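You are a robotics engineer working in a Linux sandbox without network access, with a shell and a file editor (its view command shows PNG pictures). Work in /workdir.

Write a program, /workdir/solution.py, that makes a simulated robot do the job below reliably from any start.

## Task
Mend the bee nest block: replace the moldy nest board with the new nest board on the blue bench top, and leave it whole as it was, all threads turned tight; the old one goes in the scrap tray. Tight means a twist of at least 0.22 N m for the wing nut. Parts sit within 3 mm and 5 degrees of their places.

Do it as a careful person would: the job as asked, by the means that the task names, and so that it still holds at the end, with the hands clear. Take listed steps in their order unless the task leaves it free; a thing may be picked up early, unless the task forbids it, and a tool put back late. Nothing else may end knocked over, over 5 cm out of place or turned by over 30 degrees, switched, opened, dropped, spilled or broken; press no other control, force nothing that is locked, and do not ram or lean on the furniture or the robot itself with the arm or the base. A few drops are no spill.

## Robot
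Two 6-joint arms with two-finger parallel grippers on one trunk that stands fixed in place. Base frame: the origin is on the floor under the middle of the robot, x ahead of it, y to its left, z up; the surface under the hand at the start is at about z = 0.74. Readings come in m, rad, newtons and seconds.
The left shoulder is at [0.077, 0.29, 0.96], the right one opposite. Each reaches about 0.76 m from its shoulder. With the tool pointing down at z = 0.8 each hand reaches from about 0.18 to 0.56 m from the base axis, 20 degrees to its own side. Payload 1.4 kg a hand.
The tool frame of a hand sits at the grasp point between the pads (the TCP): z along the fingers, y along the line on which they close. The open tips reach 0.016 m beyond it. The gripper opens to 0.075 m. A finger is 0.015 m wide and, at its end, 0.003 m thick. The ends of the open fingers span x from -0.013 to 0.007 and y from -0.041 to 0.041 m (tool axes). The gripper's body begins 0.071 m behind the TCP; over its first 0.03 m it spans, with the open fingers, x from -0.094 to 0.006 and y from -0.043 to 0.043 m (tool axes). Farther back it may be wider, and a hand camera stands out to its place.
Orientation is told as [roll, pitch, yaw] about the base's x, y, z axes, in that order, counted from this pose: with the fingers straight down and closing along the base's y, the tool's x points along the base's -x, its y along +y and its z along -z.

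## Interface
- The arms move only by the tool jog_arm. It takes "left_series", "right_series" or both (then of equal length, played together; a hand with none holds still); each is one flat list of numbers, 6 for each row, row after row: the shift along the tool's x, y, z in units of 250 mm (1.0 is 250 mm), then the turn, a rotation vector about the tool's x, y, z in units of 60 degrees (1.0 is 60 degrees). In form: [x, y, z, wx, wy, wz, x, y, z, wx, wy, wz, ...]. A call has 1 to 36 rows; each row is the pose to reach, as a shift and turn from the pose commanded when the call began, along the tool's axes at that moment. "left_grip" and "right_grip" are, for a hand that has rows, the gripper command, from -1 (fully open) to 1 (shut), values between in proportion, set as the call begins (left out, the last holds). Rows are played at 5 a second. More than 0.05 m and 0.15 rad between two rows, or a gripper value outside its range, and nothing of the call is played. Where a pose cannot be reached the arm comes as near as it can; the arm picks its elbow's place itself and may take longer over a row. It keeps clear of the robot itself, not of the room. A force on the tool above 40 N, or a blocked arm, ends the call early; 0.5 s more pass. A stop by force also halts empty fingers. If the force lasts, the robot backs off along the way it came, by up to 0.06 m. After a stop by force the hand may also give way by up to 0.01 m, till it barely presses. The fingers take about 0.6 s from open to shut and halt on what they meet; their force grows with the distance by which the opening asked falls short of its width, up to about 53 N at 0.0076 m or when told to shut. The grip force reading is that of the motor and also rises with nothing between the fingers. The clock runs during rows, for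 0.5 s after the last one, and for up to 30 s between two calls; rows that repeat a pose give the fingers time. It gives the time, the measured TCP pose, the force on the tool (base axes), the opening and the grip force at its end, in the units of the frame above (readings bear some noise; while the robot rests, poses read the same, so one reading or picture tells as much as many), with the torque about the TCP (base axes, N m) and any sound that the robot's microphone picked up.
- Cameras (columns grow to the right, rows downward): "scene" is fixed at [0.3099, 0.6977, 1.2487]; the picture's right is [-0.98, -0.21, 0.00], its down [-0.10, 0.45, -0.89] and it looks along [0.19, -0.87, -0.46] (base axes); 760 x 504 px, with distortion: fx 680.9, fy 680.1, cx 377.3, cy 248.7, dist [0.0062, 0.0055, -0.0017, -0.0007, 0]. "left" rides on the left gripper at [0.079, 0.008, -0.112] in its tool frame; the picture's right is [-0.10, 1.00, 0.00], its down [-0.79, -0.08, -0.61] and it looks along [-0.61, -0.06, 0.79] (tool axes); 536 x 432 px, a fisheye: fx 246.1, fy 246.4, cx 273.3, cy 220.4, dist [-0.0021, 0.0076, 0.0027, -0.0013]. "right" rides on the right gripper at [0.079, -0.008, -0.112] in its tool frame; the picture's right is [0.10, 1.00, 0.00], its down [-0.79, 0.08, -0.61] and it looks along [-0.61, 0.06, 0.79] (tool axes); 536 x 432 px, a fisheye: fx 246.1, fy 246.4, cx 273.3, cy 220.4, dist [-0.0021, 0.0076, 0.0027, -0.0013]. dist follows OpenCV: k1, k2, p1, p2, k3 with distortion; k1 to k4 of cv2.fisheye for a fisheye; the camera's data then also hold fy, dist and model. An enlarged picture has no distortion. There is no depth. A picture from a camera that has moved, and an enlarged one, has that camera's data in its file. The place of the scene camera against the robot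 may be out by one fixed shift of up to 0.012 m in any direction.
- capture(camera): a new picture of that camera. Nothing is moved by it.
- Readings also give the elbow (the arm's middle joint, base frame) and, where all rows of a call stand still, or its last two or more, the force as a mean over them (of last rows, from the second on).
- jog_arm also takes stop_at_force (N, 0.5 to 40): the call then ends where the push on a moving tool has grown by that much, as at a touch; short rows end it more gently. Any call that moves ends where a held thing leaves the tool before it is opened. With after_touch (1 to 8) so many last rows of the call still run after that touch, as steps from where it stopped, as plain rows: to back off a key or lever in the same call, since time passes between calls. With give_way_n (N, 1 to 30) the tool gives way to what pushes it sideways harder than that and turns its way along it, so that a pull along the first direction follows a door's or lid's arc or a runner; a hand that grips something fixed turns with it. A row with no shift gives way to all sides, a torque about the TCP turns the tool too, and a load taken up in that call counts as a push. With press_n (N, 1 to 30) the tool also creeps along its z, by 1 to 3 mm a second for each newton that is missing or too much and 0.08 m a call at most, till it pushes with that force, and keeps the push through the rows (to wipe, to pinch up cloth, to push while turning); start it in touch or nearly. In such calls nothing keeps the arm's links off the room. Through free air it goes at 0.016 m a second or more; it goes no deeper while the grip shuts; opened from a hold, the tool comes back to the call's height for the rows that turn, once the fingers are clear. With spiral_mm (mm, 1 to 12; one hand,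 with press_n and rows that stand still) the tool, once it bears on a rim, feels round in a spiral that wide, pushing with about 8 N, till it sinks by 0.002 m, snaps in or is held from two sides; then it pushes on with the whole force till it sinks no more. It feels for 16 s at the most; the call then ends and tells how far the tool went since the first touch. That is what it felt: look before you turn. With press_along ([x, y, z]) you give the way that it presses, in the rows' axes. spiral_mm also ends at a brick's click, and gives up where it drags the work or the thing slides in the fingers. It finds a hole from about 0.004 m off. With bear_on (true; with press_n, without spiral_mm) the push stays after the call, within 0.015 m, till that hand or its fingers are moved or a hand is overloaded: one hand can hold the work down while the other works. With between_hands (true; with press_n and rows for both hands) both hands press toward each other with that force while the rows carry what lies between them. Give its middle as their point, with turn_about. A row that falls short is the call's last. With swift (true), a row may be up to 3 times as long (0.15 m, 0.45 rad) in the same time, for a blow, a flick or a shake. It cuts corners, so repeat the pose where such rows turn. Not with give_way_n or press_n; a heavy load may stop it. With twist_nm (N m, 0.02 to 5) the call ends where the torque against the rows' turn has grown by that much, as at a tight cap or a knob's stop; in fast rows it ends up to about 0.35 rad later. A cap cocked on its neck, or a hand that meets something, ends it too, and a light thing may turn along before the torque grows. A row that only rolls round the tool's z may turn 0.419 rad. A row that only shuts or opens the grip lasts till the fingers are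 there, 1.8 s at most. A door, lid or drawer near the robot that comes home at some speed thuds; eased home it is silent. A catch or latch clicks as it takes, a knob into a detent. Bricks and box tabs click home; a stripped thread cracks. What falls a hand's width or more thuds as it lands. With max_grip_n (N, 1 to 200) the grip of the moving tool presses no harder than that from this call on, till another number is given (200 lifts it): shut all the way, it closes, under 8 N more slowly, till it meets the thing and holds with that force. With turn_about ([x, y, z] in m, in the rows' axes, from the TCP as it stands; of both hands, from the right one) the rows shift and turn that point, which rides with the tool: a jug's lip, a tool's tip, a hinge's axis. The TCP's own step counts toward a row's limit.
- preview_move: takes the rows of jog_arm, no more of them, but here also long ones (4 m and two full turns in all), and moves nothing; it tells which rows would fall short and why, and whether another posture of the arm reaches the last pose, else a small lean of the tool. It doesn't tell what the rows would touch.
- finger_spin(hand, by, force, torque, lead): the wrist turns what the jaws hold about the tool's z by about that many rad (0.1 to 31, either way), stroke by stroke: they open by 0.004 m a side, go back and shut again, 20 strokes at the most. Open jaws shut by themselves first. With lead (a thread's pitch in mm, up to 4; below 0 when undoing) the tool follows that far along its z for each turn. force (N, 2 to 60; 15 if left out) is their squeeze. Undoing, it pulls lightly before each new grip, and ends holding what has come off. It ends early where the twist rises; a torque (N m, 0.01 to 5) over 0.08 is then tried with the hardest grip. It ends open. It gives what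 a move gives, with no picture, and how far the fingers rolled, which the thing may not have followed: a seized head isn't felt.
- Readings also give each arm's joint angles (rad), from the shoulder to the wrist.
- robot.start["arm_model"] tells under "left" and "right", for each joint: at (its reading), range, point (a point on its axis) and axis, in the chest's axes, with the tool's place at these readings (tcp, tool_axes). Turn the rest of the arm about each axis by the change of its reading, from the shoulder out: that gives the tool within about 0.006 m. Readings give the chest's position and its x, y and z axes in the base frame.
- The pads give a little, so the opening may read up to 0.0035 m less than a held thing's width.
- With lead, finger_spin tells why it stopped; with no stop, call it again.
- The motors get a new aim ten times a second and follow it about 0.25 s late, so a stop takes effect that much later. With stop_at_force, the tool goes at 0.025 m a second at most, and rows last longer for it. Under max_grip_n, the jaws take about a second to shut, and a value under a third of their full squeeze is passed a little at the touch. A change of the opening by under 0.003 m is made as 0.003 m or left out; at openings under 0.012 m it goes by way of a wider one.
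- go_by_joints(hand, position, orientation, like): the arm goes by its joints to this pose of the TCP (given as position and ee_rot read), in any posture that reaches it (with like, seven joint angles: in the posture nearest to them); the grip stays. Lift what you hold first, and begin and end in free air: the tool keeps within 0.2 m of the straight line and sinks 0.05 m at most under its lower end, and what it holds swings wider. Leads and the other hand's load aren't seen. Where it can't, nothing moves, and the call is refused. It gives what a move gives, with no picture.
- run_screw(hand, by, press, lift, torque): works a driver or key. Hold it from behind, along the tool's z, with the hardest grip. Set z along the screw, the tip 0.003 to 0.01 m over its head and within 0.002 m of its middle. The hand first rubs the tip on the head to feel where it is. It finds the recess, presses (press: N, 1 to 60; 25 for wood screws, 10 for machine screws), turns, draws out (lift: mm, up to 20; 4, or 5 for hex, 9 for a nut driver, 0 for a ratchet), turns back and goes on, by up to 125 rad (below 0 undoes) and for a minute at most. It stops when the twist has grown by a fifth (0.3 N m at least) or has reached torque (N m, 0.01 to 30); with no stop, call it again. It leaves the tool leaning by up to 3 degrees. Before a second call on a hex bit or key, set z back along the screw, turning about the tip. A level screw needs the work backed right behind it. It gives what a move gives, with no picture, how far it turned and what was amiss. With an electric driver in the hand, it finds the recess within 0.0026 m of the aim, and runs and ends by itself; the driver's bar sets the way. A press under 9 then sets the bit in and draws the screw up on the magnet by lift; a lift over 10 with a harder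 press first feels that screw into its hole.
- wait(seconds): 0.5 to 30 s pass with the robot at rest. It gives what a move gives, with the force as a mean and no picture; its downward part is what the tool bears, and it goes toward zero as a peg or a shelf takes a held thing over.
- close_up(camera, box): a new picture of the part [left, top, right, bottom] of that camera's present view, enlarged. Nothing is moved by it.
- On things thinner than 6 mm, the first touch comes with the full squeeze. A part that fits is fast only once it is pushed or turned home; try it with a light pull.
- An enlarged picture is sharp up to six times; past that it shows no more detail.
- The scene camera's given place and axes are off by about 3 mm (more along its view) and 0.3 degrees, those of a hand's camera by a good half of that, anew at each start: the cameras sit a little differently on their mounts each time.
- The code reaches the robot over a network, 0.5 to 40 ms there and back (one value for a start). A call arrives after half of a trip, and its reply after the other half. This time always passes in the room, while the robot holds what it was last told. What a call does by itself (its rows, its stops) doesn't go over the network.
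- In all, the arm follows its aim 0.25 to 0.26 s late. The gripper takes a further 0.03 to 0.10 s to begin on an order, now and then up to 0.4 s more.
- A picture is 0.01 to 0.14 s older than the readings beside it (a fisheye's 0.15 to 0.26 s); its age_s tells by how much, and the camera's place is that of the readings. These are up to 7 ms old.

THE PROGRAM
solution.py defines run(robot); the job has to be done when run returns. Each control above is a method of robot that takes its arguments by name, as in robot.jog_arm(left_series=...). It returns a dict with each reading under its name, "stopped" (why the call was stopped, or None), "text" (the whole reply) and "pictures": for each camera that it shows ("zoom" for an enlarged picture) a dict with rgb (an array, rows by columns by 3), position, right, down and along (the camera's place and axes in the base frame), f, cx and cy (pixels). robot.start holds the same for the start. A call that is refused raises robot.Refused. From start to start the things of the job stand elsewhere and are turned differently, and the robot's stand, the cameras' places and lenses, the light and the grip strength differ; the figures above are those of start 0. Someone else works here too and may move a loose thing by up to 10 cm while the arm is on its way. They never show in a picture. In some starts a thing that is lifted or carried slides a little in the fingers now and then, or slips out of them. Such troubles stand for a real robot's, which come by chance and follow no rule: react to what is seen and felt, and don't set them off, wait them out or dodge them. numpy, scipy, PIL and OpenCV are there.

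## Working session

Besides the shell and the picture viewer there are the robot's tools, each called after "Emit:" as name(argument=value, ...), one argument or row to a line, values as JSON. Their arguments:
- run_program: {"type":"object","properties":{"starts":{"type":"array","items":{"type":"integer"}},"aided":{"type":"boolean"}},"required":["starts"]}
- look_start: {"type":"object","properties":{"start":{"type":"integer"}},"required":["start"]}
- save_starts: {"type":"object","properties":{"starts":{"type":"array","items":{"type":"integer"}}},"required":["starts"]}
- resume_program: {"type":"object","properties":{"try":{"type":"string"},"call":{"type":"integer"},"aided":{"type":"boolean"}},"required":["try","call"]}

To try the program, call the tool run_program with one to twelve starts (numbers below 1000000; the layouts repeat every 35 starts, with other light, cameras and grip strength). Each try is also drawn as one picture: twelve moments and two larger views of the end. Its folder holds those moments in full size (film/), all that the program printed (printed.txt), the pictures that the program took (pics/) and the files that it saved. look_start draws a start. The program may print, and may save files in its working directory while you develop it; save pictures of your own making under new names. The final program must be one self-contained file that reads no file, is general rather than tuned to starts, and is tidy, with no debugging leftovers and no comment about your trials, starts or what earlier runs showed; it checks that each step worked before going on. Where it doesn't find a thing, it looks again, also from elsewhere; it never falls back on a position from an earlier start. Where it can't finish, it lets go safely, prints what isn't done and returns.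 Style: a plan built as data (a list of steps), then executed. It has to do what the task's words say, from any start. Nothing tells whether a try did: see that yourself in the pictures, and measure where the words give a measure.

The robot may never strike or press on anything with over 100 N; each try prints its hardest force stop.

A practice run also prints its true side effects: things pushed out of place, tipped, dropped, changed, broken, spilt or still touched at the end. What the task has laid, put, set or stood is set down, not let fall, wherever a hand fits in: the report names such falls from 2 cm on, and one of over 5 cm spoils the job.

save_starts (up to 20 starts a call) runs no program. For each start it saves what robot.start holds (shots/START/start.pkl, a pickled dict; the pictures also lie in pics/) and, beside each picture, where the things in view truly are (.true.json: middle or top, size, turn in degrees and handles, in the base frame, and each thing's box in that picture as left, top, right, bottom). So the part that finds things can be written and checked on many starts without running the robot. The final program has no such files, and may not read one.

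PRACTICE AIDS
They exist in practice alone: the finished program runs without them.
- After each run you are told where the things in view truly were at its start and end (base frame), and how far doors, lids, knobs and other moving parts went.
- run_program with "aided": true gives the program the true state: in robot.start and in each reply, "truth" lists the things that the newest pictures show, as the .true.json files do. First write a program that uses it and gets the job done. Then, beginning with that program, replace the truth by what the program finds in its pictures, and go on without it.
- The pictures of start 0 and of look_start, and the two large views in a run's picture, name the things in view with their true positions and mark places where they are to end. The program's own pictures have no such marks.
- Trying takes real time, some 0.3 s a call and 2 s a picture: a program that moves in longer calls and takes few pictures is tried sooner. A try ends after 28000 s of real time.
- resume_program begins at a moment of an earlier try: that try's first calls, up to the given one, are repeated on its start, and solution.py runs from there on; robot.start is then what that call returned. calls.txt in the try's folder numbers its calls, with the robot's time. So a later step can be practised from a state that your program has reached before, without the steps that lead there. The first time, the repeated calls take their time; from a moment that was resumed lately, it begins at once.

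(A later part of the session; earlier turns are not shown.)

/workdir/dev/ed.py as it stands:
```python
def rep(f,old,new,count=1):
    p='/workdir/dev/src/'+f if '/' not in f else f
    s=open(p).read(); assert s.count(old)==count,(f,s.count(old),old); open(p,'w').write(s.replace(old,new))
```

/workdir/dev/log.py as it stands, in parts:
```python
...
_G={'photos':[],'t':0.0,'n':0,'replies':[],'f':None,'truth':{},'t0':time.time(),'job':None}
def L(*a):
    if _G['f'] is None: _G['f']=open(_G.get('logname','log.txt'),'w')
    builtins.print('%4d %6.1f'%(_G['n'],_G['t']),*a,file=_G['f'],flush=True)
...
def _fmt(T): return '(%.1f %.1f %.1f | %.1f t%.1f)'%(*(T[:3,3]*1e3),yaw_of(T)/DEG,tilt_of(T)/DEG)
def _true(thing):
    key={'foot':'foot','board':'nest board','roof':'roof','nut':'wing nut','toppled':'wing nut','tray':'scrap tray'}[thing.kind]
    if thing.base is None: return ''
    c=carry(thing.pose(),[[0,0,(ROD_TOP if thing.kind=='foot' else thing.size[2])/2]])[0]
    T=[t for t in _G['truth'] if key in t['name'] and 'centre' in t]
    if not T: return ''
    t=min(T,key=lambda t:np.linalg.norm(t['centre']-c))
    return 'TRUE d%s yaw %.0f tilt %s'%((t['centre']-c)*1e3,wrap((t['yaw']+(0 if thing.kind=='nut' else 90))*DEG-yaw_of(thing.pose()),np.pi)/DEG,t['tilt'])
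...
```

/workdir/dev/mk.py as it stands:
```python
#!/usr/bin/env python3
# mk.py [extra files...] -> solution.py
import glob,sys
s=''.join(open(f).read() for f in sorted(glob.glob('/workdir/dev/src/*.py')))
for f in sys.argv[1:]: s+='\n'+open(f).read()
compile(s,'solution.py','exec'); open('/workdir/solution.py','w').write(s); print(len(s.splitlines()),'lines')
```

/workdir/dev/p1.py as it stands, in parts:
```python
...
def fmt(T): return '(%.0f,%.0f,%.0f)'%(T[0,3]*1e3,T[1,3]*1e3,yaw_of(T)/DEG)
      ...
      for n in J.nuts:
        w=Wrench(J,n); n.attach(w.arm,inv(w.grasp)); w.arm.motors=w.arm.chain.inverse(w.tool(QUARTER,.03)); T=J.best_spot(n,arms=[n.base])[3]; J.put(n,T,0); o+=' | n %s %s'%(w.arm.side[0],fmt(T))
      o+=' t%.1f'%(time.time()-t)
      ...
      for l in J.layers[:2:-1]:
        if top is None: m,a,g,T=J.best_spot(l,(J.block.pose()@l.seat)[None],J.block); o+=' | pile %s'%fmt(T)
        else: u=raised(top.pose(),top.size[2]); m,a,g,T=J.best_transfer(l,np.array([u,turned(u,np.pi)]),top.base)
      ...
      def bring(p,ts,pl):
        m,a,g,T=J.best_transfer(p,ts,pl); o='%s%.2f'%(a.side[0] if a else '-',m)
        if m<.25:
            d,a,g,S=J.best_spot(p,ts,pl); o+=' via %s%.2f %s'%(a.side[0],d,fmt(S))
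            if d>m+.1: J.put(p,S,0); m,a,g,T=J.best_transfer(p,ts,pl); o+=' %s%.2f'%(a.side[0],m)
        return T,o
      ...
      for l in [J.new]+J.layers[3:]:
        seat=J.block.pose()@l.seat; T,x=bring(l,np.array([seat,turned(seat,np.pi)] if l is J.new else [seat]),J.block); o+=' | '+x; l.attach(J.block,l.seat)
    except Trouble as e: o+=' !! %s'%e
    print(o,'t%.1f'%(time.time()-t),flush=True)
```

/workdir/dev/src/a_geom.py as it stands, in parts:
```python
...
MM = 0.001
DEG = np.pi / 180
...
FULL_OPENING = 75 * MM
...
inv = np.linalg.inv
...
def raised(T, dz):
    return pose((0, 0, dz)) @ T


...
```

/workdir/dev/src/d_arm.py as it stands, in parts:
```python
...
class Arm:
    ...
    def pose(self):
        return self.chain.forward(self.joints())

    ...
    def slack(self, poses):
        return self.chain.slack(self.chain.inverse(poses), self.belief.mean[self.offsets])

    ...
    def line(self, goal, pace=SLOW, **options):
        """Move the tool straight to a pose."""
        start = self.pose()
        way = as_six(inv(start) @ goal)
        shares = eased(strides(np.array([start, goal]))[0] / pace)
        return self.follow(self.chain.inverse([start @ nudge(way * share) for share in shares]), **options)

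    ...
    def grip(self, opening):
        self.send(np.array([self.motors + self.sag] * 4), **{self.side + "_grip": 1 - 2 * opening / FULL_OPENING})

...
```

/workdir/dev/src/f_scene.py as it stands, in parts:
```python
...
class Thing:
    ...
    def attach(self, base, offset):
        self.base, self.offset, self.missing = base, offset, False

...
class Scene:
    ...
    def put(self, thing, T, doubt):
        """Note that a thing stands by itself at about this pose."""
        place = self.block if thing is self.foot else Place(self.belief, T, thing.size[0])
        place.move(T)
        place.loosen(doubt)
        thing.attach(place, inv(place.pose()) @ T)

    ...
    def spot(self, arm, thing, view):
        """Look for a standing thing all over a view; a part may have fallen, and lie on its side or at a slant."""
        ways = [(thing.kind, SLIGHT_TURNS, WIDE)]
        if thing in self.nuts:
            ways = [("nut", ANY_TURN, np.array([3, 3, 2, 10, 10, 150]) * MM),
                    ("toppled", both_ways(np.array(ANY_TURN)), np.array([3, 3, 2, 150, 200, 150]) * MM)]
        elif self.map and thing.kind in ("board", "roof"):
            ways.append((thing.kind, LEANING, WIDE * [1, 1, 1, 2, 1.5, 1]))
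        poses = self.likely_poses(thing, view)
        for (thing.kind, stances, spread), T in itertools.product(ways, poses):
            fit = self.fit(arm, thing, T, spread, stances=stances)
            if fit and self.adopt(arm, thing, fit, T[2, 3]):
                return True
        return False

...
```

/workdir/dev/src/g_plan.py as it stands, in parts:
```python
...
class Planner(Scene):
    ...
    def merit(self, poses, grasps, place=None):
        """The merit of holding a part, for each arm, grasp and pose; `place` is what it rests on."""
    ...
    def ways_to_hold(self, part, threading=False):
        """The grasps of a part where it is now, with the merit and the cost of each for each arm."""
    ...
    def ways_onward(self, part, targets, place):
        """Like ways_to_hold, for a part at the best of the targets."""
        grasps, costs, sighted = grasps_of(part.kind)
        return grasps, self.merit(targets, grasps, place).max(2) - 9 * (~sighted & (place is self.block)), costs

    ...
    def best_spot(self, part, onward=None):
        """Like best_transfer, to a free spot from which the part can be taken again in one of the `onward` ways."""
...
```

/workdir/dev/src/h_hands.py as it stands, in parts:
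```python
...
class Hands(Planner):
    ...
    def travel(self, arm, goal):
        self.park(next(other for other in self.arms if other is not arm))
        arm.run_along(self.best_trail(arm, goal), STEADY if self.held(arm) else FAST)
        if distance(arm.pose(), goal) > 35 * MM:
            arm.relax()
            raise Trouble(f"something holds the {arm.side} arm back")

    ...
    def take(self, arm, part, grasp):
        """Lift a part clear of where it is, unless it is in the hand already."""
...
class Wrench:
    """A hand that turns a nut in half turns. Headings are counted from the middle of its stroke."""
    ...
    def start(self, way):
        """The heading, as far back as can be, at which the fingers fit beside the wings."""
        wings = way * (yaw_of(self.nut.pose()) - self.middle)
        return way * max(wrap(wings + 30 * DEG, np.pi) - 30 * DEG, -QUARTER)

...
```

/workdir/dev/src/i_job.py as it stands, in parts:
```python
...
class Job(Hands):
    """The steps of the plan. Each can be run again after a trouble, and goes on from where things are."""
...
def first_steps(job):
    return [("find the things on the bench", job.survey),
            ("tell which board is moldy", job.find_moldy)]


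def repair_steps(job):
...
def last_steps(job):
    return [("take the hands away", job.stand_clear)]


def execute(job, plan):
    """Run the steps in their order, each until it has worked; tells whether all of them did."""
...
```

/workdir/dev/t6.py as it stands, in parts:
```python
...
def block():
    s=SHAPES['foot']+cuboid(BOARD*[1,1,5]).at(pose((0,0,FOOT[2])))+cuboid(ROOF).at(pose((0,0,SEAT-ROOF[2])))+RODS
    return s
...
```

```bash
cd /workdir/dev; cat src/i_*.py; cat log.py; cat lib.py rep.py ed.py
```

```text
# ---------------------------------------------------------------- the job

LOOKOUTS = [(0.3, 0.17, 0), (0.27, 0.34, 20), (0.33, 0.06, -22), (0.36, 0.25, 0), (0.2, 0.14, -15)]
TRAY_SPOTS = [(0, 0), (12, 0), (-12, 0), (0, 10), (0, -10), (10, 10), (-10, 10), (10, -10), (-10, -10)]
ATTEMPTS = 8


class Job(Hands):
    """The steps of the plan. Each can be run again after a trouble, and goes on from where things are."""

    def __init__(self, robot):
        super().__init__(robot)
        self.moldy = None
        self.home = Place(self.belief, np.eye(4))

    def look_from(self, arm, lookout):
        x, y, yaw = lookout
        self.open_hand(arm)
        self.travel(arm, hand_over(level(x, y * arm.sign, 0.99, yaw * DEG * arm.sign), 17 * DEG))
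        return self.look_round(arm)

    def survey(self):
        """Find every thing and the free room on the bench, from more lookouts if need be."""
        shots = []
        for lookouts in (LOOKOUTS[:2], LOOKOUTS[2:]):
            if not shots or self.lost() or not all(arm.calibrated for arm in self.arms):
                shots += [(arm, self.look_from(arm, lookout)) for arm in self.arms for lookout in lookouts]
        self.check_found()
        self.map = Map([arm.view(*shot) for arm, shot in shots], self.standing())

    def check_found(self):
        if self.lost():
            raise Trouble("cannot find " + " or ".join(thing.name for thing in self.lost()))

    def dark_board(self):
        """The board in the block whose side is far darker than the others, if there is one."""
        for lookout in LOOKOUTS:
            for arm in self.arms[::-1]:
                self.look_from(arm, lookout)
                eye = inv(self.block.pose()) @ arm.camera()
                if abs(eye[1, 3]) > 0.1 and self.locate(arm, self.foot, 1 * MM, demand=LENIENT):
                    shades = self.shades(arm)
                    return self.layers[shades.argmin()] if np.diff(np.sort(shades))[0] > 0.4 else None
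        raise Trouble("cannot see the side of the block")

    def find_moldy(self):
        self.moldy = self.dark_board()
        if self.moldy is None:
            raise Trouble("no board looks moldy")
        self.moldy.name, self.moldy.hue, self.new.seat = "the moldy board", None, self.moldy.seat
        self.belief.copy(self.block.index, self.home.index)

    def bring_block_near(self):
        goal = self.best_work_pose()
        if distance(goal, self.block.pose()) > 5 * MM:
            self.shift_block(Place(self.belief, goal))

    def is_at_rest(self, part):
        return part.base is not self.block and part.base not in self.arms and part.manner() == part.kind

    def is_on_bench(self, part):
        return self.is_at_rest(part) and self.height_of(part) < 2 * MM

    def take_off_nut(self, nut):
        wrench = Wrench(self, nut)
        if nut.base is self.block:
            wrench.unscrew()
        if nut.kind == "toppled":
            self.stand_up(nut)
        if not self.is_on_bench(nut):
            self.lay_down(nut, wrench.ways_to_hold())

    def lay_aside(self, layer, support):
        """Move a layer from the rods onto the one that was laid aside before it, or else to a free spot."""
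        on_top = support and raised(support.pose(), support.size[2])
        if self.is_on_bench(layer) or support and self.is_at_rest(layer) and distance(layer.pose(), on_top) < 15 * MM:
            return
        merit, arm, grasp, target = self.best_transfer(layer, both_ways(on_top), support.base) if support else NO_WAY
        if merit < 0.1:
            return self.lay_down(layer, self.ways_onward(layer, (self.block.pose() @ layer.seat)[None], self.block))
        self.take(arm, layer, grasp)
        self.set_down(layer, target)

    def in_tray(self, board):
        return self.is_at_rest(board) and self.height_of(board) < 10 * MM and self.tray.is_under(board.corners())

    def scrap(self, board):
        if self.in_tray(board):
            return
        spots = both_ways(np.array([level(x * MM, 0, TRAY_FLOOR, yaw * DEG) for x, yaw in TRAY_SPOTS]))
        target = self.bring(board, self.tray.pose() @ spots, self.tray.base)
        arm, spot = board.base, inv(self.tray.pose()) @ target
        self.travel(arm, raised(target, 70 * MM) @ inv(board.offset))
        self.look(arm, self.tray, 3 * MM)
        self.set_down(board, self.tray.pose() @ spot)
        if not self.in_tray(board):
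            raise Trouble(f"{board.name} is not in the tray")

    def is_seated(self, layer):
        return layer.base is self.block and abs(self.height_of(layer) - layer.seat[2, 3]) < 3 * MM

    def put_on(self, layer):
        if self.is_seated(layer):
            return
        seat = self.block.pose() @ layer.seat
        target = self.bring(layer, both_ways(seat) if layer is self.new else seat[None], self.block)
        arm = layer.base
        self.thread(layer, target, layer.seat[2, 3])
        if self.height_of(layer) - layer.seat[2, 3] > 3 * MM:
            raise Trouble(f"{layer.name} is not down on its seat")
        arm.relax()
        arm.grip(FULL_OPENING)
        layer.attach(self.block, layer.seat)
        self.withdraw(arm, self.headroom(seat, self.block))
        self.look(arm, self.foot)

    def fetch_nut(self, wrench):
        """Get a loose nut into the hand that is to turn it, by way of the other hand if need be."""
        nut, arm, ways = wrench.nut, wrench.arm, wrench.ways_to_hold()

        def merits():
            return self.merit(nut.pose()[None], ways[0], nut.base)[self.arms.index(arm), :, 0]

        if nut.kind == "toppled":
            self.stand_up(nut)
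        if nut.base is arm and abs(tilt_of(nut.offset) - tilt_of(wrench.grasp)) < 3 * DEG:
            return
        if nut.base in self.arms or merits().max() < 0.1:
            self.lay_down(nut, ways)
        self.take(arm, nut, ways[0][merits().argmax()])

    def screw_on(self, nut):
        wrench = Wrench(self, nut)
        if nut.base is self.block:
            wrench.come(TIGHTEN)
        else:
            self.fetch_nut(wrench)
            wrench.start_thread()
        wrench.run_down()
        wrench.leave()

    def tighten(self, nut):
        wrench = Wrench(self, nut)
        wrench.come(TIGHTEN)
        wrench.tighten()
        wrench.leave()

    def return_block(self):
        for _ in range(3):
            if np.abs(carry(self.block.pose(), box(FOOT)) - carry(self.home.pose(), box(FOOT))).max() < 2.5 * MM:
                return
            self.shift_block(self.home)
        if distance(self.block.pose(), self.home.pose()) > 15 * MM:
            raise Trouble("the block is not back in its place")

    def inspect(self):
        if self.dark_board():
            raise Trouble("there is still a dark board in the block")

    def free_hand(self, arm):
        """Take a hand up from whatever it was at, with its part if it still has it and that comes along."""
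        arm.relax()
        part = self.held(arm)
        if part and self.in_fingers(part) and self.is_over_rods(part) and self.height_of(part) < ROD_TOP:
            try:
                self.glide(part, ROD_TOP + 3 * MM)
            except Trouble:
                self.lose(part)
        elif part and not self.in_fingers(part):
            self.lose(part)
        if not self.held(arm):
            self.open_hand(arm)
        if arm.pose()[2, 3] < 0.92:
            self.withdraw(arm, 0.92 - arm.pose()[2, 3])

    def recover(self):
        """After a trouble: free the hands, and find what is not where it was."""
        for arm in self.arms:
            self.free_hand(arm)
        free = sorted((arm for arm in self.arms if not self.held(arm)), key=lambda arm: arm.pose()[2, 3])
        self.block.loosen(2 * MM)
        if self.lost():
            self.look_round(free[0])
        for lookouts, arm in itertools.product((LOOKOUTS[:2], LOOKOUTS[2:]), free) if self.map else ():
            for lookout in lookouts:
                if self.lost():
                    self.look_from(arm, lookout)
        if self.map:
            self.check_found()

    def stand_clear(self):
        """Put down whatever is still held, and take both hands away."""
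        for arm in self.arms:
            self.free_hand(arm)
        for arm in self.arms:
            if self.held(arm):
                self.lay_down(self.held(arm))
            self.park(arm)


def first_steps(job):
    return [("find the things on the bench", job.survey),
            ("tell which board is moldy", job.find_moldy)]


def repair_steps(job):
    above = job.layers[:job.layers.index(job.moldy):-1]
    return [("bring the block within easy reach", job.bring_block_near),
            *[(f"take off {nut.name}", job.take_off_nut, nut) for nut in job.nuts],
            *[(f"lay {layer.name} aside", job.lay_aside, layer, support)
              for layer, support in zip(above, [None, *above])],
            ("put the moldy board in the scrap tray", job.scrap, job.moldy),
            *[(f"put {layer.name} on the block", job.put_on, layer) for layer in [job.new, *above[::-1]]],
            *[(f"screw {nut.name} on", job.screw_on, nut) for nut in job.nuts],
            *[(f"tighten {nut.name}", job.tighten, nut) for nut in job.nuts],
            *[(f"check that {nut.name} is still tight", job.tighten, nut) for nut in job.nuts],
            ("put the block back in its place", job.return_block),
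            ("look the block over", job.inspect)]


def last_steps(job):
    return [("take the hands away", job.stand_clear)]


def execute(job, plan):
    """Run the steps in their order, each until it has worked; tells whether all of them did."""
    for k, (what, action, *things) in enumerate(plan):
        for attempt in range(ATTEMPTS):
            try:
                if attempt and action != job.stand_clear:
                    job.recover()
                action(*things)
                print("done:", what)
                break
            except Exception as trouble:
                print(f"trying to {what}: {trouble}")
        else:
            print("not done:", "; ".join(step[0] for step in plan[k:]))
            return False
    return True


def run(robot):
    job = Job(robot)
    mended = execute(job, first_steps(job)) and execute(job, repair_steps(job))
    execute(job, last_steps(job))
    print("The nest block is mended." if mended else "The nest block is not mended.")
# ---- development logging (never part of the final program)
import sys, pickle, time, traceback, builtins
np.set_printoptions(precision=1,suppress=True,linewidth=220)
_G={'photos':[],'t':0.0,'n':0,'replies':[],'f':None,'truth':{},'t0':time.time(),'job':None}
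def L(*a):
    if _G['f'] is None: _G['f']=open(_G.get('logname','log.txt'),'w')
    builtins.print('%4d %6.1f'%(_G['n'],_G['t']),*a,file=_G['f'],flush=True)
def print(*a):
    L('##',*a)
    e=sys.exc_info()[1]
    if e is not None and not isinstance(e,Trouble): L('EXC',traceback.format_exc()[-900:])
    if not str(a[0]).startswith('done'): builtins.print('%d %.0fs'%(_G['n'],_G['t']),*a)
    if not _G.get('replay'): pickle.dump(_G['replies'],open('replies.pkl','wb')); pickle.dump(_G['photos'],open('photos.pkl','wb'))
class _Rec:
    def __init__(s,r): s.r=r; s.Refused=r.Refused; s.start=r.start; _G['replies'].append(('start',{},r.start))
    def __getattr__(s,name):
        def call(**k):
            try: rep=getattr(s.r,name)(**k)
            except s.r.Refused as e:
                _G['replies'].append((name,k,str(e))); L('REFUSED',name,e); raise
            _G['n']+=1; _G['t']=rep.get('t',_G['t'])
            slim={a:b for a,b in rep.items() if a!='pictures'}
            slim['pictures']={c:{**{a:b for a,b in p.items() if a!='rgb'},'sum':int(np.asarray(p['rgb'],np.int64).sum())} for c,p in rep.get('pictures',{}).items()}
            _G['replies'].append((name,k,slim))
            if rep.get('truth'): _G['truth']=rep['truth']
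            if rep.get('stopped'): L('STOP',rep['stopped'][:150])
            for l in rep.get('text','').split('\n'):
                if any(w in l for w in('sound','hear','thud','click','crack')): L('SOUND',l[:150])
            return rep
        return call
def _fmt(T): return '(%.1f %.1f %.1f | %.1f t%.1f)'%(*(T[:3,3]*1e3),yaw_of(T)/DEG,tilt_of(T)/DEG)
def _true(thing):
    key={'foot':'foot','board':'nest board','roof':'roof','nut':'wing nut','toppled':'wing nut','tray':'scrap tray'}[thing.kind]
    if thing.base is None: return ''
    c=carry(thing.pose(),[[0,0,(ROD_TOP if thing.kind=='foot' else thing.size[2])/2]])[0]
    T=[t for t in _G['truth'] if key in t['name'] and 'centre' in t]
    if not T: return ''
    t=min(T,key=lambda t:np.linalg.norm(t['centre']-c))
    return 'TRUE d%s yaw %.0f tilt %s'%((t['centre']-c)*1e3,wrap((t['yaw']+(0 if thing.kind=='nut' else 90))*DEG-yaw_of(thing.pose()),np.pi)/DEG,t['tilt'])
def _wrap(cls,name,after=None,before=None):
    f=getattr(cls,name)
    def g(s,*a,**k):
        x=before(s,*a,**k) if before else None
        r=f(s,*a,**k)
        if after: after(s,r,x,*a,**k)
        return r
    setattr(cls,name,g)
_fs=fit_shape
def fit_shape(picture,shape,guess,spread):
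    r=_fs(picture,shape,guess,spread); _G.setdefault('fits',[]).append((r,picture,shape,guess)); return r
def _fit_after(s,r,x,arm,thing,T,spread,*a,**k):
    F=[f for f in _G['fits'] if f[0]]; b=max(F,key=lambda f:f[0].quality,default=None)
    L('   fit',thing.name+'~'*(thing.kind=='toppled'),arm.side[0],*(('q %.2f n %d'%(b[0].quality,len(b[0].hits)),'d',as_six(inv(b[3])@b[0].pose)*1e3,'sd',np.sqrt(np.diag(b[0].covariance))*1e3) if b else ['none']),'' if r else 'FAILED')
    if 'hook' in _G: _G['hook'](s,arm,thing,T,spread,b,r)
_wrap(Scene,'fit',_fit_after,lambda s,*a,**k:_G.__setitem__('fits',[]))
_wrap(Scene,'learn',lambda s,r,x,arm,thing,fit:L('   learn s %.0f'%s.belief.surprise,_fmt(thing.pose()),_true(thing),'' if r else 'REJECTED'))
_wrap(Scene,'gauge_held',lambda s,r,x,p,*a:L('  held',p.name,'moved',as_six(inv(x)@p.offset)*1e3,'w %.1f'%(p.base.opening*1e3),_fmt(p.pose()),_true(p)),lambda s,p,*a:p.offset)
_wrap(Scene,'gauge_nut',lambda s,r,x,arm,n,**k:L('  nut rise %.2f'%((n.offset[2,3]-SEAT)*1e3),'yaw %.0f'%(yaw_of(n.pose())/DEG),_true(n)))
_wrap(Scene,'shades',lambda s,r,x,arm:L('shades',np.round(r*100)))
_wrap(Arm,'find_fingers',lambda s,r,x:L('fingers',s.side,r,s.belief.mean[s.mount]*1e3))
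_wrap(Arm,'line',lambda s,r,x,goal,*a,**k:L('    line',s.side[0],'go',x,'err',twist(goal,s.pose())*1e3),lambda s,goal,*a,**k:twist(s.pose(),goal)[:3]*1e3)
_wrap(Arm,'dip',lambda s,r,x,d:L('    dip %.1f went'%(d*1e3),twist(x,s.pose())*1e3),lambda s,d:s.pose())
_wrap(Arm,'grip',lambda s,r,x,o:L('    grip %.0f -> %.1f'%(o*1e3,s.opening*1e3),'F',s.reply[s.side+'_gripper_force'],'moved',twist(x,s.pose())*1e3),lambda s,o:s.pose())
_wrap(Hands,'travel',lambda s,r,x,arm,goal:L('  travel',arm.side[0],_fmt(arm.pose()),'err',twist(goal,arm.pose())*1e3))
def _lu(s,r,x,p,aim):
    arm=p.base; land=inv(s.block.pose())@arm.chain.forward(arm.dipped(r))@p.offset
    L('  line_up calls',_G['n']-x,'drop %.1f'%(r*1e3),'aim',aim*1e3,'landing',_fmt(land))
_wrap(Hands,'line_up',_lu,lambda s,*a:_G['n'])
_wrap(Planner,'best_transfer',lambda s,r,x,p,*a,**k:L(' transfer',p.name,'%.2f'%r[0],*((r[1].side,'grasp',_fmt(r[2]),_fmt(r[3])) if r[1] else ())))
_wrap(Planner,'best_spot',lambda s,r,x,p,*a,**k:L(' spot',p.name,'%.2f'%r[0],r[1].side,'grasp',_fmt(r[2]),_fmt(r[3])))
_wrap(Planner,'best_work_pose',lambda s,r,x:L(' work pose',_fmt(s.block.pose()),_fmt(r),'%.2f'%s.work_merit(r)))
_wrap(Wrench,'turn',lambda s,r,x,h,pace,push,**k:L('  turn %.0f -> %.0f'%(x/DEG,s.heading()/DEG),'push',push,'T %.2f'%s.arm.twist,'w %.1f'%(s.arm.opening*1e3),'err',twist(s.tool(s.heading(),s.rise()),s.arm.pose())*1e3,'' if r else 'TWIST'),lambda s,*a,**k:s.heading())
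_wrap(Wrench,'comes_free',lambda s,r,x:L('  free?',r,'%.1f'%((s.arm.pose()[2,3]-x)*1e3)),lambda s:s.arm.pose()[2,3])
def _photo(s,r,x,*a,**k):
    j=_G['job']; _G['photos'].append(dict(k=len(_G['replies'])-1,side=s.side,camera=s.camera(),tool=s.pose(),opening=s.opening,whole=not a,things={t.name:(t.kind,t.pose(),t.base is j.block,t.base in j.arms) for t in j.known()}))
_wrap(Arm,'photo',_photo)
_wrap(Scene,'spot',lambda s,r,x,arm,t,v:L(' spot?',t.name,arm.side,r,_fmt(t.pose()) if r else '',_true(t) if r else ''))
_wrap(Scene,'spot_on_rods',lambda s,r,x,arm,t:L(' on rods?',t.name,r,_fmt(t.pose()),_true(t)))
_wrap(Scene,'lose',lambda s,r,x,t:L(' lose',t.name,_fmt(x),'->',_fmt(t.pose()),'block' if t.base is s.block else ''),lambda s,t:t.pose())
_wrap(Job,'__init__',lambda s,r,x,robot:_G.__setitem__('job',s))
_run=run
def run(robot):
    try: _run(_Rec(robot))
    except Exception:
        print('CRASH',traceback.format_exc()[-700:])
    print('end real %.0f s'%(time.time()-_G['t0']))
import glob,os,pickle,json,time
_d=os.path.dirname(os.path.abspath(__file__))
for _f in sorted(glob.glob(_d+'/src/*.py')): exec(compile(open(_f).read(),_f,'exec'),globals())
np.set_printoptions(precision=2,suppress=True,linewidth=200)
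R0=np.diag([-1.,1,-1])
def toolpose(r,h): return pose(r[h+'_position'],Rotation.from_euler('xyz',r[h+'_ee_rot']).as_matrix()@R0)
def tpose(t,along=90): return level(t['centre'][0],t['centre'][1],t['foot_top_z'][0],(t['yaw']+along)*DEG)
def draw(pic,shape=None,T=None,fit=None,k=2,crop=True,size=None):
    im=cv2.resize(pic.rgb.clip(0,255).astype('u1')[...,::-1],None,fx=k,fy=k,interpolation=cv2.INTER_CUBIC).copy(); U=[]
    def dots(u,cols):
        for p,c in zip(u,cols): cv2.circle(im,tuple(int(v) for v in ((p+.5)*k-.5)*16),16,c,-1,cv2.LINE_AA,4)
        U.append(u)
    if T is not None:
        try: u=Edges(pic,shape,T).pixels; dots(u,[(255,255,0)]*len(u))
        except Trouble: pass
    for f in ([] if fit is None else fit if isinstance(fit,list) else [fit]):
        if f is not None: dots(f.edges.pixels,[(0,255,0) if h>.4 else (255,0,255) for h in f.hits])
    if crop and U:
        u=np.vstack(U)*k; c=(u.min(0)+u.max(0))/2; r=(u.max(0)-u.min(0)).max()/2+15
        im=cv2.getRectSubPix(im,(int(2*r),int(2*r)),tuple(map(float,c.round())))
    return im
def sheet(ims,cols,H=450,labels=None):
    ims=[cv2.resize(i,(int(i.shape[1]*H/i.shape[0]),H),interpolation=cv2.INTER_AREA if i.shape[0]>H else cv2.INTER_CUBIC) for i in ims]
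    for i,l in zip(ims,labels or []): cv2.putText(i,str(l),(3,16),0,0.5,(0,255,255),1,cv2.LINE_AA)
    rows=[np.hstack(ims[i:i+cols]) for i in range(0,len(ims),cols)]; W=max(r.shape[1] for r in rows)
    cv2.imwrite('/workdir/dev/v.png',np.vstack([np.pad(r,((0,0),(0,W-r.shape[1]),(0,0))) for r in rows]))
def loadpic(f):
    d=json.load(open(f[:-4]+'.json')); d['rgb']=cv2.imread(f)[...,::-1].copy()
    for k in('dist',): 
        if k in d: d[k]=np.array(d[k])
    return Picture(d)
def truths(s):
    T={}
    for c in ['scene','left','right']:
        for t in json.load(open(f'/workdir/shots/{s}/pics/000_{c}.true.json'))['things']:
            if 'centre' in t: T[(t['name'],tuple(t['centre']))]=t
    return list(T.values())
def layout(s):
    T=truths(s%35); g=lambda t:level(*t['centre'][:2],BENCH_Z,(t['yaw']+90)*DEG)
    return dict(foot=[g(t) for t in T if t['name']=='nest block foot'][0],board=[g(t) for t in T if t['name']=='nest board' and t['centre'][2]<.75][0],tray=[g(t) for t in T if t['name']=='scrap tray'][0])
# replay helpers
import sys,os; sys.path.insert(0,'/workdir/dev')
from lib import *
import builtins
class Stop(BaseException): pass
class Run:
    def __init__(s,name):
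        s.dir=f'/workdir/runs/{name}'; s.R=pickle.load(open(s.dir+'/replies.pkl','rb'))
        s.files=sorted(glob.glob(s.dir+'/pics/*.png'),key=lambda f:int(os.path.basename(f).split('_')[0]))
        s.bysum={}; s.next=0
    def rgb(s,total,cam):
        while total not in s.bysum and s.next<len(s.files):
            f=s.files[s.next]; s.next+=1; s.bysum[int(cv2.imread(f).sum(dtype=np.int64))]=f
        return cv2.imread(s.bysum[total])[...,::-1].copy()
    def reply(s,k):
        name,args,rep=s.R[k]
        if isinstance(rep,str) or k==0: return rep
        rep=dict(rep); rep['pictures']={c:({**p,'rgb':s.rgb(p['sum'],c)} if name in('capture','close_up') else p) for c,p in rep['pictures'].items()}
        return rep
    def picture(s,k): return Picture(list(s.reply(k)['pictures'].values())[0])
    def replay(s,upto,source=None,hook=None):
        """runs the try's own program up to a call; gives its globals"""
        run=s
        class Robot:
            class Refused(Exception): pass
            start=run.R[0][2]; k=0
            def __getattr__(r,name):
                def call(**a):
                    r.k+=1
                    if r.k>upto or r.k>=len(run.R): raise Stop()
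                    if run.R[r.k][0]!=name: builtins.print('diverged at',r.k,name,run.R[r.k][0]); raise Stop()
                    rep=run.reply(r.k)
                    if isinstance(rep,str): raise r.Refused(rep)
                    return rep
                return call
        G={}; exec(compile(source or open(s.dir+'/solution.py').read(),'sol','exec'),G)
        G['_G'].update(replay=True,logname='/tmp/replay_log.txt')
        if hook: hook(G)
        try: G['run'](Robot())
        except Stop: pass
        return G
def rep(f,old,new,count=1):
    p='/workdir/dev/src/'+f if '/' not in f else f
    s=open(p).read(); assert s.count(old)==count,(f,s.count(old),old); open(p,'w').write(s.replace(old,new))
```

```bash
cd /workdir/dev; python3 - <<'E'
from ed import rep
f='/workdir/dev/p1.py'
rep(f,"T=J.best_spot(n,arms=[n.base])[3]; J.put(n,T,0); o+=' | n %s %s'%(w.arm.side[0],fmt(T))","m,a,g,T=J.best_spot(n,w.ways_to_hold()); J.put(n,T,0); o+=' | n %s%.2f %s'%(w.arm.side[0],m,fmt(T))")
rep(f,"J.best_spot(l,(J.block.pose()@l.seat)[None],J.block)","J.best_spot(l,J.ways_onward(l,(J.block.pose()@l.seat)[None],J.block))")
rep(f,"J.best_spot(p,ts,pl)","J.best_spot(p,J.ways_onward(p,ts,pl))")
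rep(f,"l.attach(J.block,l.seat)\n","l.attach(J.block,l.seat)\n      for n in J.nuts:\n        w=Wrench(J,n); o+=' | fetch %.2f'%J.merit(n.pose()[None],w.ways_to_hold()[0],n.base)[J.arms.index(w.arm),:,0].max(); n.attach(J.block,n.seat)\n")
E
(python3 p1.py $(seq 0 2 34) > /tmp/p1a.txt 2>&1 &  python3 p1.py $(seq 1 2 34) > /tmp/p1b.txt 2>&1; wait); cat /tmp/p1a.txt /tmp/p1b.txt | sort -n
```

```text
0 (455,35,60) wm 0.75 ->[0. 0.] 0.75 t0.1 | n l0.94 (400,180,40) | n r0.94 (380,-120,140) t1.2 | pile (380,280,160) l0.75 l0.86 l0.86 t4.6 | tray r1.00 | l0.86 | l0.86 | l0.86 | l0.86 | fetch 1.00 | fetch 1.00 t4.9
1 (405,85,60) wm 1.07 ->[0. 0.] 1.07 t0.1 | n l0.94 (520,220,100) | n l0.94 (280,120,60) t1.1 | pile (320,360,20) l0.86 l1.00 l1.00 t2.9 | tray l1.00 | l0.85 | l1.00 | l1.00 | l1.00 | fetch 1.00 | fetch 1.00 t3.1
2 (405,85,60) wm 1.07 ->[0. 0.] 1.07 t0.1 | n l0.94 (520,220,100) | n l0.94 (280,120,60) t1.1 | pile (480,400,0) l0.84 l1.00 l1.00 t2.8 | tray r1.00 | l0.31 | l1.00 | l1.00 | l1.00 | fetch 1.00 | fetch 1.00 t3.1
3 (455,135,60) wm 1.07 ->[0. 0.] 1.07 t0.1 | n l0.94 (540,280,0) | n l0.94 (340,180,60) t1.1 | pile (320,20,100) l0.51 l1.00 l1.00 t2.8 | tray r1.00 | l1.00 | l1.00 | l1.00 | l1.00 | fetch 1.00 | fetch 1.00 t3.1
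4 (405,-65,60) wm 1.00 ->[0. 0.] 1.00 t0.1 | n r0.94 (340,60,60) | n r0.94 (280,-180,140) t1.1 | pile (500,-140,60) r0.94 r1.00 r1.00 t3.5 | tray r1.00 | l0.59 | r1.00 | r1.00 | r1.00 | fetch 1.00 | fetch 1.00 t3.8
5 (505,85,60) wm -1.01 ->[-30.   0.] 0.85 t0.7 | n l0.94 (580,220,100) | n l0.93 (380,160,60) t1.8 | pile (420,400,0) l0.84 l1.00 l1.00 t3.3 | tray r1.00 | l1.00 | l1.00 | l1.00 | l1.00 | fetch 1.00 | fetch 1.00 t3.6
6 (405,-65,60) wm 1.00 ->[0. 0.] 1.00 t0.1 | n r0.94 (340,60,60) | n r0.94 (280,-180,140) t1.2 | pile (500,-140,60) r0.94 r1.00 r1.00 t3.5 | tray r1.00 | l0.59 | r1.00 | r1.00 | r1.00 | fetch 1.00 | fetch 1.00 t3.7
7 (405,-15,60) wm 1.07 ->[0. 0.] 1.07 t0.1 | n l0.94 (320,80,60) | n r0.94 (300,-160,140) t1.2 | pile (520,160,60) l0.90 l1.00 l1.00 t3.9 | tray r1.00 | l1.00 | l1.00 | l1.00 | l1.00 | fetch 1.00 | fetch 1.00 t4.1
8 (405,35,60) wm 1.07 ->[0. 0.] 1.07 t0.1 | n l0.94 (500,180,0) | n l0.94 (280,60,60) t1.1 | pile (320,180,20) l0.92 l1.00 l1.00 t3.2 | tray r1.00 | l0.78 | l1.00 | l1.00 | l1.00 | fetch 1.00 | fetch 1.00 t3.4
9 (455,85,60) wm 1.07 ->[0. 0.] 1.07 t0.1 | n l0.94 (360,160,60) | n l0.89 (340,240,0) t1.2 | pile (380,340,20) l0.87 l1.00 l1.00 t2.8 | tray r1.00 | l0.40 | l1.00 | l1.00 | l1.00 | fetch 1.00 | fetch 1.00 t3.0
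10 (455,-65,60) wm -1.01 ->[-50.   0.] 1.00 t1.7 | n r0.94 (340,60,60) | n r0.94 (480,-180,40) t2.8 | pile (560,-160,100) r0.91 r1.00 r0.85 t4.7 | tray r1.00 | l0.61 | r0.85 | r1.00 | r1.00 | fetch 1.00 | fetch 1.00 t5.0
11 (405,35,60) wm 1.07 ->[0. 0.] 1.07 t0.1 | n l0.94 (500,180,0) | n r0.94 (300,-100,140) t1.2 | pile (440,260,60) l0.89 l1.00 l1.00 t3.6 | tray r1.00 | l1.00 | l1.00 | l1.00 | l1.00 | fetch 1.00 | fetch 1.00 t3.9
12 (455,-65,60) wm -1.01 ->[-50.   0.] 1.00 t1.7 | n r0.94 (320,40,80) | n r0.94 (500,-140,60) t2.7 | pile (580,-160,60) r0.82 r1.00 r1.00 t4.5 | tray r1.00 | r1.00 | r1.00 | r1.00 | r1.00 | fetch 1.00 | fetch 1.00 t4.8
13 (405,85,60) wm 1.07 ->[0. 0.] 1.07 t0.1 | n l0.94 (320,180,60) | n l0.83 (280,100,60) t1.2 | pile (300,300,60) l0.88 l1.00 l1.00 t3.5 | tray r1.00 | l0.83 | l1.00 | l1.00 | l1.00 | fetch 1.00 | fetch 0.85 t3.7
14 (505,85,60) wm -1.01 ->[-30.   0.] 0.84 t0.8 | n l0.94 (580,220,100) | n l0.93 (380,-80,60) t1.8 | pile (600,400,0) l0.75 l1.00 l1.00 t3.8 | tray r1.00 | l1.00 | l0.94 | l1.00 | l1.00 | fetch 1.00 | fetch 1.00 t4.1
15 (455,-15,60) wm -0.88 ->[-20.  20.] 0.92 t0.7 | n l0.94 (360,120,60) | n r0.94 (520,-100,20) t1.8 | pile (420,260,80) l0.79 l1.00 l1.00 t4.3 | tray r1.00 | l0.90 | l0.90 | l0.90 | l0.90 | fetch 1.00 | fetch 1.00 t4.6
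16 (505,135,60) wm -0.53 ->[-20. -20.] 0.86 t0.7 | n l0.94 (420,240,60) | n l0.93 (360,-40,0) t1.7 | pile (420,360,140) l0.87 l1.00 l1.00 t2.9 | tray r1.00 | l1.00 | l1.00 | l1.00 | l1.00 | fetch 1.00 | fetch 1.00 t3.2
17 (455,85,60) wm 1.07 ->[0. 0.] 1.07 t0.1 | n l0.94 (380,200,60) | n l0.94 (340,120,60) t1.1 | pile (360,320,60) l0.87 l1.00 l1.00 t3.2 | tray r1.00 | l1.00 | l1.00 | l1.00 | l1.00 | fetch 1.00 | fetch 0.95 t3.5
18 (505,135,60) wm -0.53 ->[-20. -20.] 0.86 t0.7 | n l0.94 (560,280,0) | n l0.93 (380,180,60) t1.7 | pile (600,400,0) l0.76 l1.00 l1.00 t3.1 | tray l1.00 | l0.51 | l1.00 | l1.00 | l1.00 | fetch 1.00 | fetch 1.00 t3.4
19 (405,-15,60) wm 1.07 ->[0. 0.] 1.07 t0.1 | n l0.94 (320,80,60) | n r0.94 (300,-160,140) t1.1 | pile (540,140,100) l0.90 l1.00 l1.00 t3.4 | tray r1.00 | l1.00 | l1.00 | l1.00 | l1.00 | fetch 1.00 | fetch 1.00 t3.7
20 (405,-15,60) wm 1.07 ->[0. 0.] 1.07 t0.1 | n l0.94 (320,80,60) | n r0.94 (300,-160,140) t1.0 | pile (300,200,60) l0.88 l1.00 l1.00 t3.3 | tray r1.00 | l1.00 | l1.00 | l1.00 | l1.00 | fetch 1.00 | fetch 1.00 t3.5
21 (355,85,60) wm 1.07 ->[0. 0.] 1.07 t0.1 | n l0.94 (460,220,0) | n l0.93 (460,20,40) t1.0 | pile (280,360,40) l0.86 l1.00 l1.00 t3.6 | tray r1.00 | l0.74 | l1.00 | l1.00 | l1.00 | fetch 1.00 | fetch 1.00 t3.9
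22 (455,-65,60) wm -1.01 ->[-50.   0.] 1.00 t1.0 | n r0.94 (340,60,60) | n r0.94 (480,-180,40) t2.1 | pile (560,-160,100) r0.91 r1.00 r0.88 t4.1 | tray r1.00 | l0.59 | r0.88 | r1.00 | r1.00 | fetch 1.00 | fetch 1.00 t4.3
23 (455,85,60) wm 1.07 ->[0. 0.] 1.07 t0.1 | n l0.94 (520,240,0) | n l0.93 (340,140,60) t1.2 | pile (380,240,20) l0.91 l1.00 l1.00 t3.2 | tray r1.00 | l1.00 | l1.00 | l1.00 | l1.00 | fetch 1.00 | fetch 1.00 t3.4
24 (405,35,60) wm 1.07 ->[0. 0.] 1.07 t0.1 | n l0.94 (320,140,60) | n l0.94 (280,60,60) t1.1 | pile (320,240,40) l0.89 l1.00 l1.00 t3.5 | tray r1.00 | l1.00 | l1.00 | l1.00 | l1.00 | fetch 1.00 | fetch 1.00 t3.7
25 (505,-65,60) wm -1.01 ->[-90.  40.] 0.93 t3.8 | n l0.90 (560,200,40) | n r0.94 (500,-120,40) t5.0 | pile (420,260,160) l0.77 l1.00 l1.00 t8.5 | tray r1.00 | l1.00 | l1.00 | l1.00 | l1.00 | fetch 1.00 | fetch 1.00 t8.8
26 (505,35,60) wm -1.01 ->[-40.  30.] 0.94 t1.9 | n l0.94 (380,160,60) | n l0.93 (360,-100,0) t2.9 | pile (560,-40,40) r0.84 r1.00 r1.00 t4.9 | tray r1.00 | l1.00 | r1.00 | r1.00 | r1.00 | fetch 1.00 | fetch 1.00 t5.1
27 (405,-65,60) wm 1.02 ->[0. 0.] 1.02 t0.1 | n r0.94 (340,60,60) | n r0.94 (280,-180,140) t1.1 | pile (500,-140,60) r0.94 r1.00 r1.00 t3.4 | tray r1.00 | l0.60 | r1.00 | r1.00 | r1.00 | fetch 1.00 | fetch 1.00 t3.6
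28 (455,35,60) wm 0.74 ->[0. 0.] 0.74 t0.1 | n l0.94 (400,180,40) | n r0.94 (320,40,80) t1.1 | pile (340,280,80) l0.74 l0.86 l0.86 t3.3 | tray r1.00 | l0.86 | l0.86 | l0.86 | l0.86 | fetch 1.00 | fetch 1.00 t3.6
29 (455,35,60) wm 0.74 ->[0. 0.] 0.74 t0.1 | n l0.94 (400,180,40) | n r0.94 (320,40,80) t1.1 | pile (560,-40,60) r0.85 r1.00 r1.00 t3.1 | tray r1.00 | l0.86 | r1.00 | r1.00 | r1.00 | fetch 1.00 | fetch 1.00 t3.3
30 (405,-65,60) wm 1.00 ->[0. 0.] 1.00 t0.1 | n r0.94 (340,60,60) | n r0.94 (280,-180,140) t1.1 | pile (340,140,0) r0.89 r0.99 r1.00 t3.1 | tray r1.00 | l0.35 | r1.00 | r0.99 | r1.00 | fetch 1.00 | fetch 1.00 t3.4
31 (405,-65,60) wm 1.01 ->[0. 0.] 1.01 t0.1 | n r0.94 (320,40,60) | n r0.94 (280,-180,140) t1.0 | pile (500,-140,60) r0.94 r1.00 r1.00 t3.4 | tray r1.00 | l0.60 | r1.00 | r1.00 | r1.00 | fetch 1.00 | fetch 1.00 t3.6
32 (405,85,60) wm 1.07 ->[0. 0.] 1.07 t0.1 | n l0.94 (320,180,60) | n l0.93 (280,-60,40) t1.1 | pile (360,260,0) l0.91 l1.00 l1.00 t3.4 | tray r1.00 | l1.00 | l1.00 | l1.00 | l1.00 | fetch 1.00 | fetch 0.99 t3.7
33 (455,85,60) wm 1.07 ->[0. 0.] 1.07 t0.1 | n l0.94 (520,240,0) | n l0.93 (340,140,60) t1.1 | pile (380,240,20) l0.91 l1.00 l1.00 t3.2 | tray r1.00 | l1.00 | l1.00 | l1.00 | l1.00 | fetch 1.00 | fetch 1.00 t3.4
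34 (405,35,60) wm 1.07 ->[0. 0.] 1.07 t0.1 | n l0.94 (520,180,0) | n l0.94 (280,60,60) t1.0 | pile (500,300,100) l0.86 l1.00 l1.00 t3.2 | tray r1.00 | l1.00 | l1.00 | l1.00 | l1.00 | fetch 1.00 | fetch 1.00 t3.5
```

```bash
cd /workdir/dev; python3 - <<'E'
from ed import rep
rep('f_scene.py',"""        for (thing.kind, stances, spread), T in itertools.product(ways, poses):
            fit""","""        for (kind, stances, spread), T in itertools.product(ways, poses):
            thing.kind = kind
            fit""")
E
cat > x5.py <<'E'
# ---- practice only: let a nut fall and see the program pick it up again
def _drop(job, part, rng, height, tilt):
    _, arm, grasp, spot = job.best_spot(part)
    job.take(arm, part, grasp)
    T = raised(spot, height) @ pose(turn=tilt) @ inv(part.offset)
    if arm.slack(T) < 0: T = raised(spot, height) @ pose(turn=-np.array(tilt)) @ inv(part.offset)
    if arm.slack(T) < 0: T = raised(spot, height) @ inv(part.offset)
    job.travel(arm, T)
    arm.grip(FULL_OPENING)
    arm.line(raised(arm.pose(), 30 * MM))
    L('DROPPED', _fmt(part.pose()), [(t['name'], np.round(t['centre'] * 1e3), t['yaw'], t['tilt']) for t in _G['truth'] if 'wing nut' in t['name'] and 'centre' in t])
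def _run(robot):
    job = Job(robot); rng = np.random.default_rng(int(robot.start['left_position'][0] * 1e6))
    if not execute(job, first_steps(job)): return
    nut = job.nuts[0]
    if execute(job, repair_steps(job)[:2]):
        for k in range(4):
            tilt = [(25 * DEG, 0, 0), (0, 20 * DEG, 0), (0, 0, 0), (25 * DEG, 15 * DEG, 0)][k]
            if not execute(job, [('drop', _drop, job, nut, rng, rng.uniform(30, 70) * MM, tilt)]): break
            if not execute(job, [('pick up again', job.take_off_nut, nut)]): break
            L('RESULT', _fmt(nut.pose()), _true(nut))
    execute(job, last_steps(job))
E
python3 mk.py log.py x5.py
```

```text
2086 lines
```

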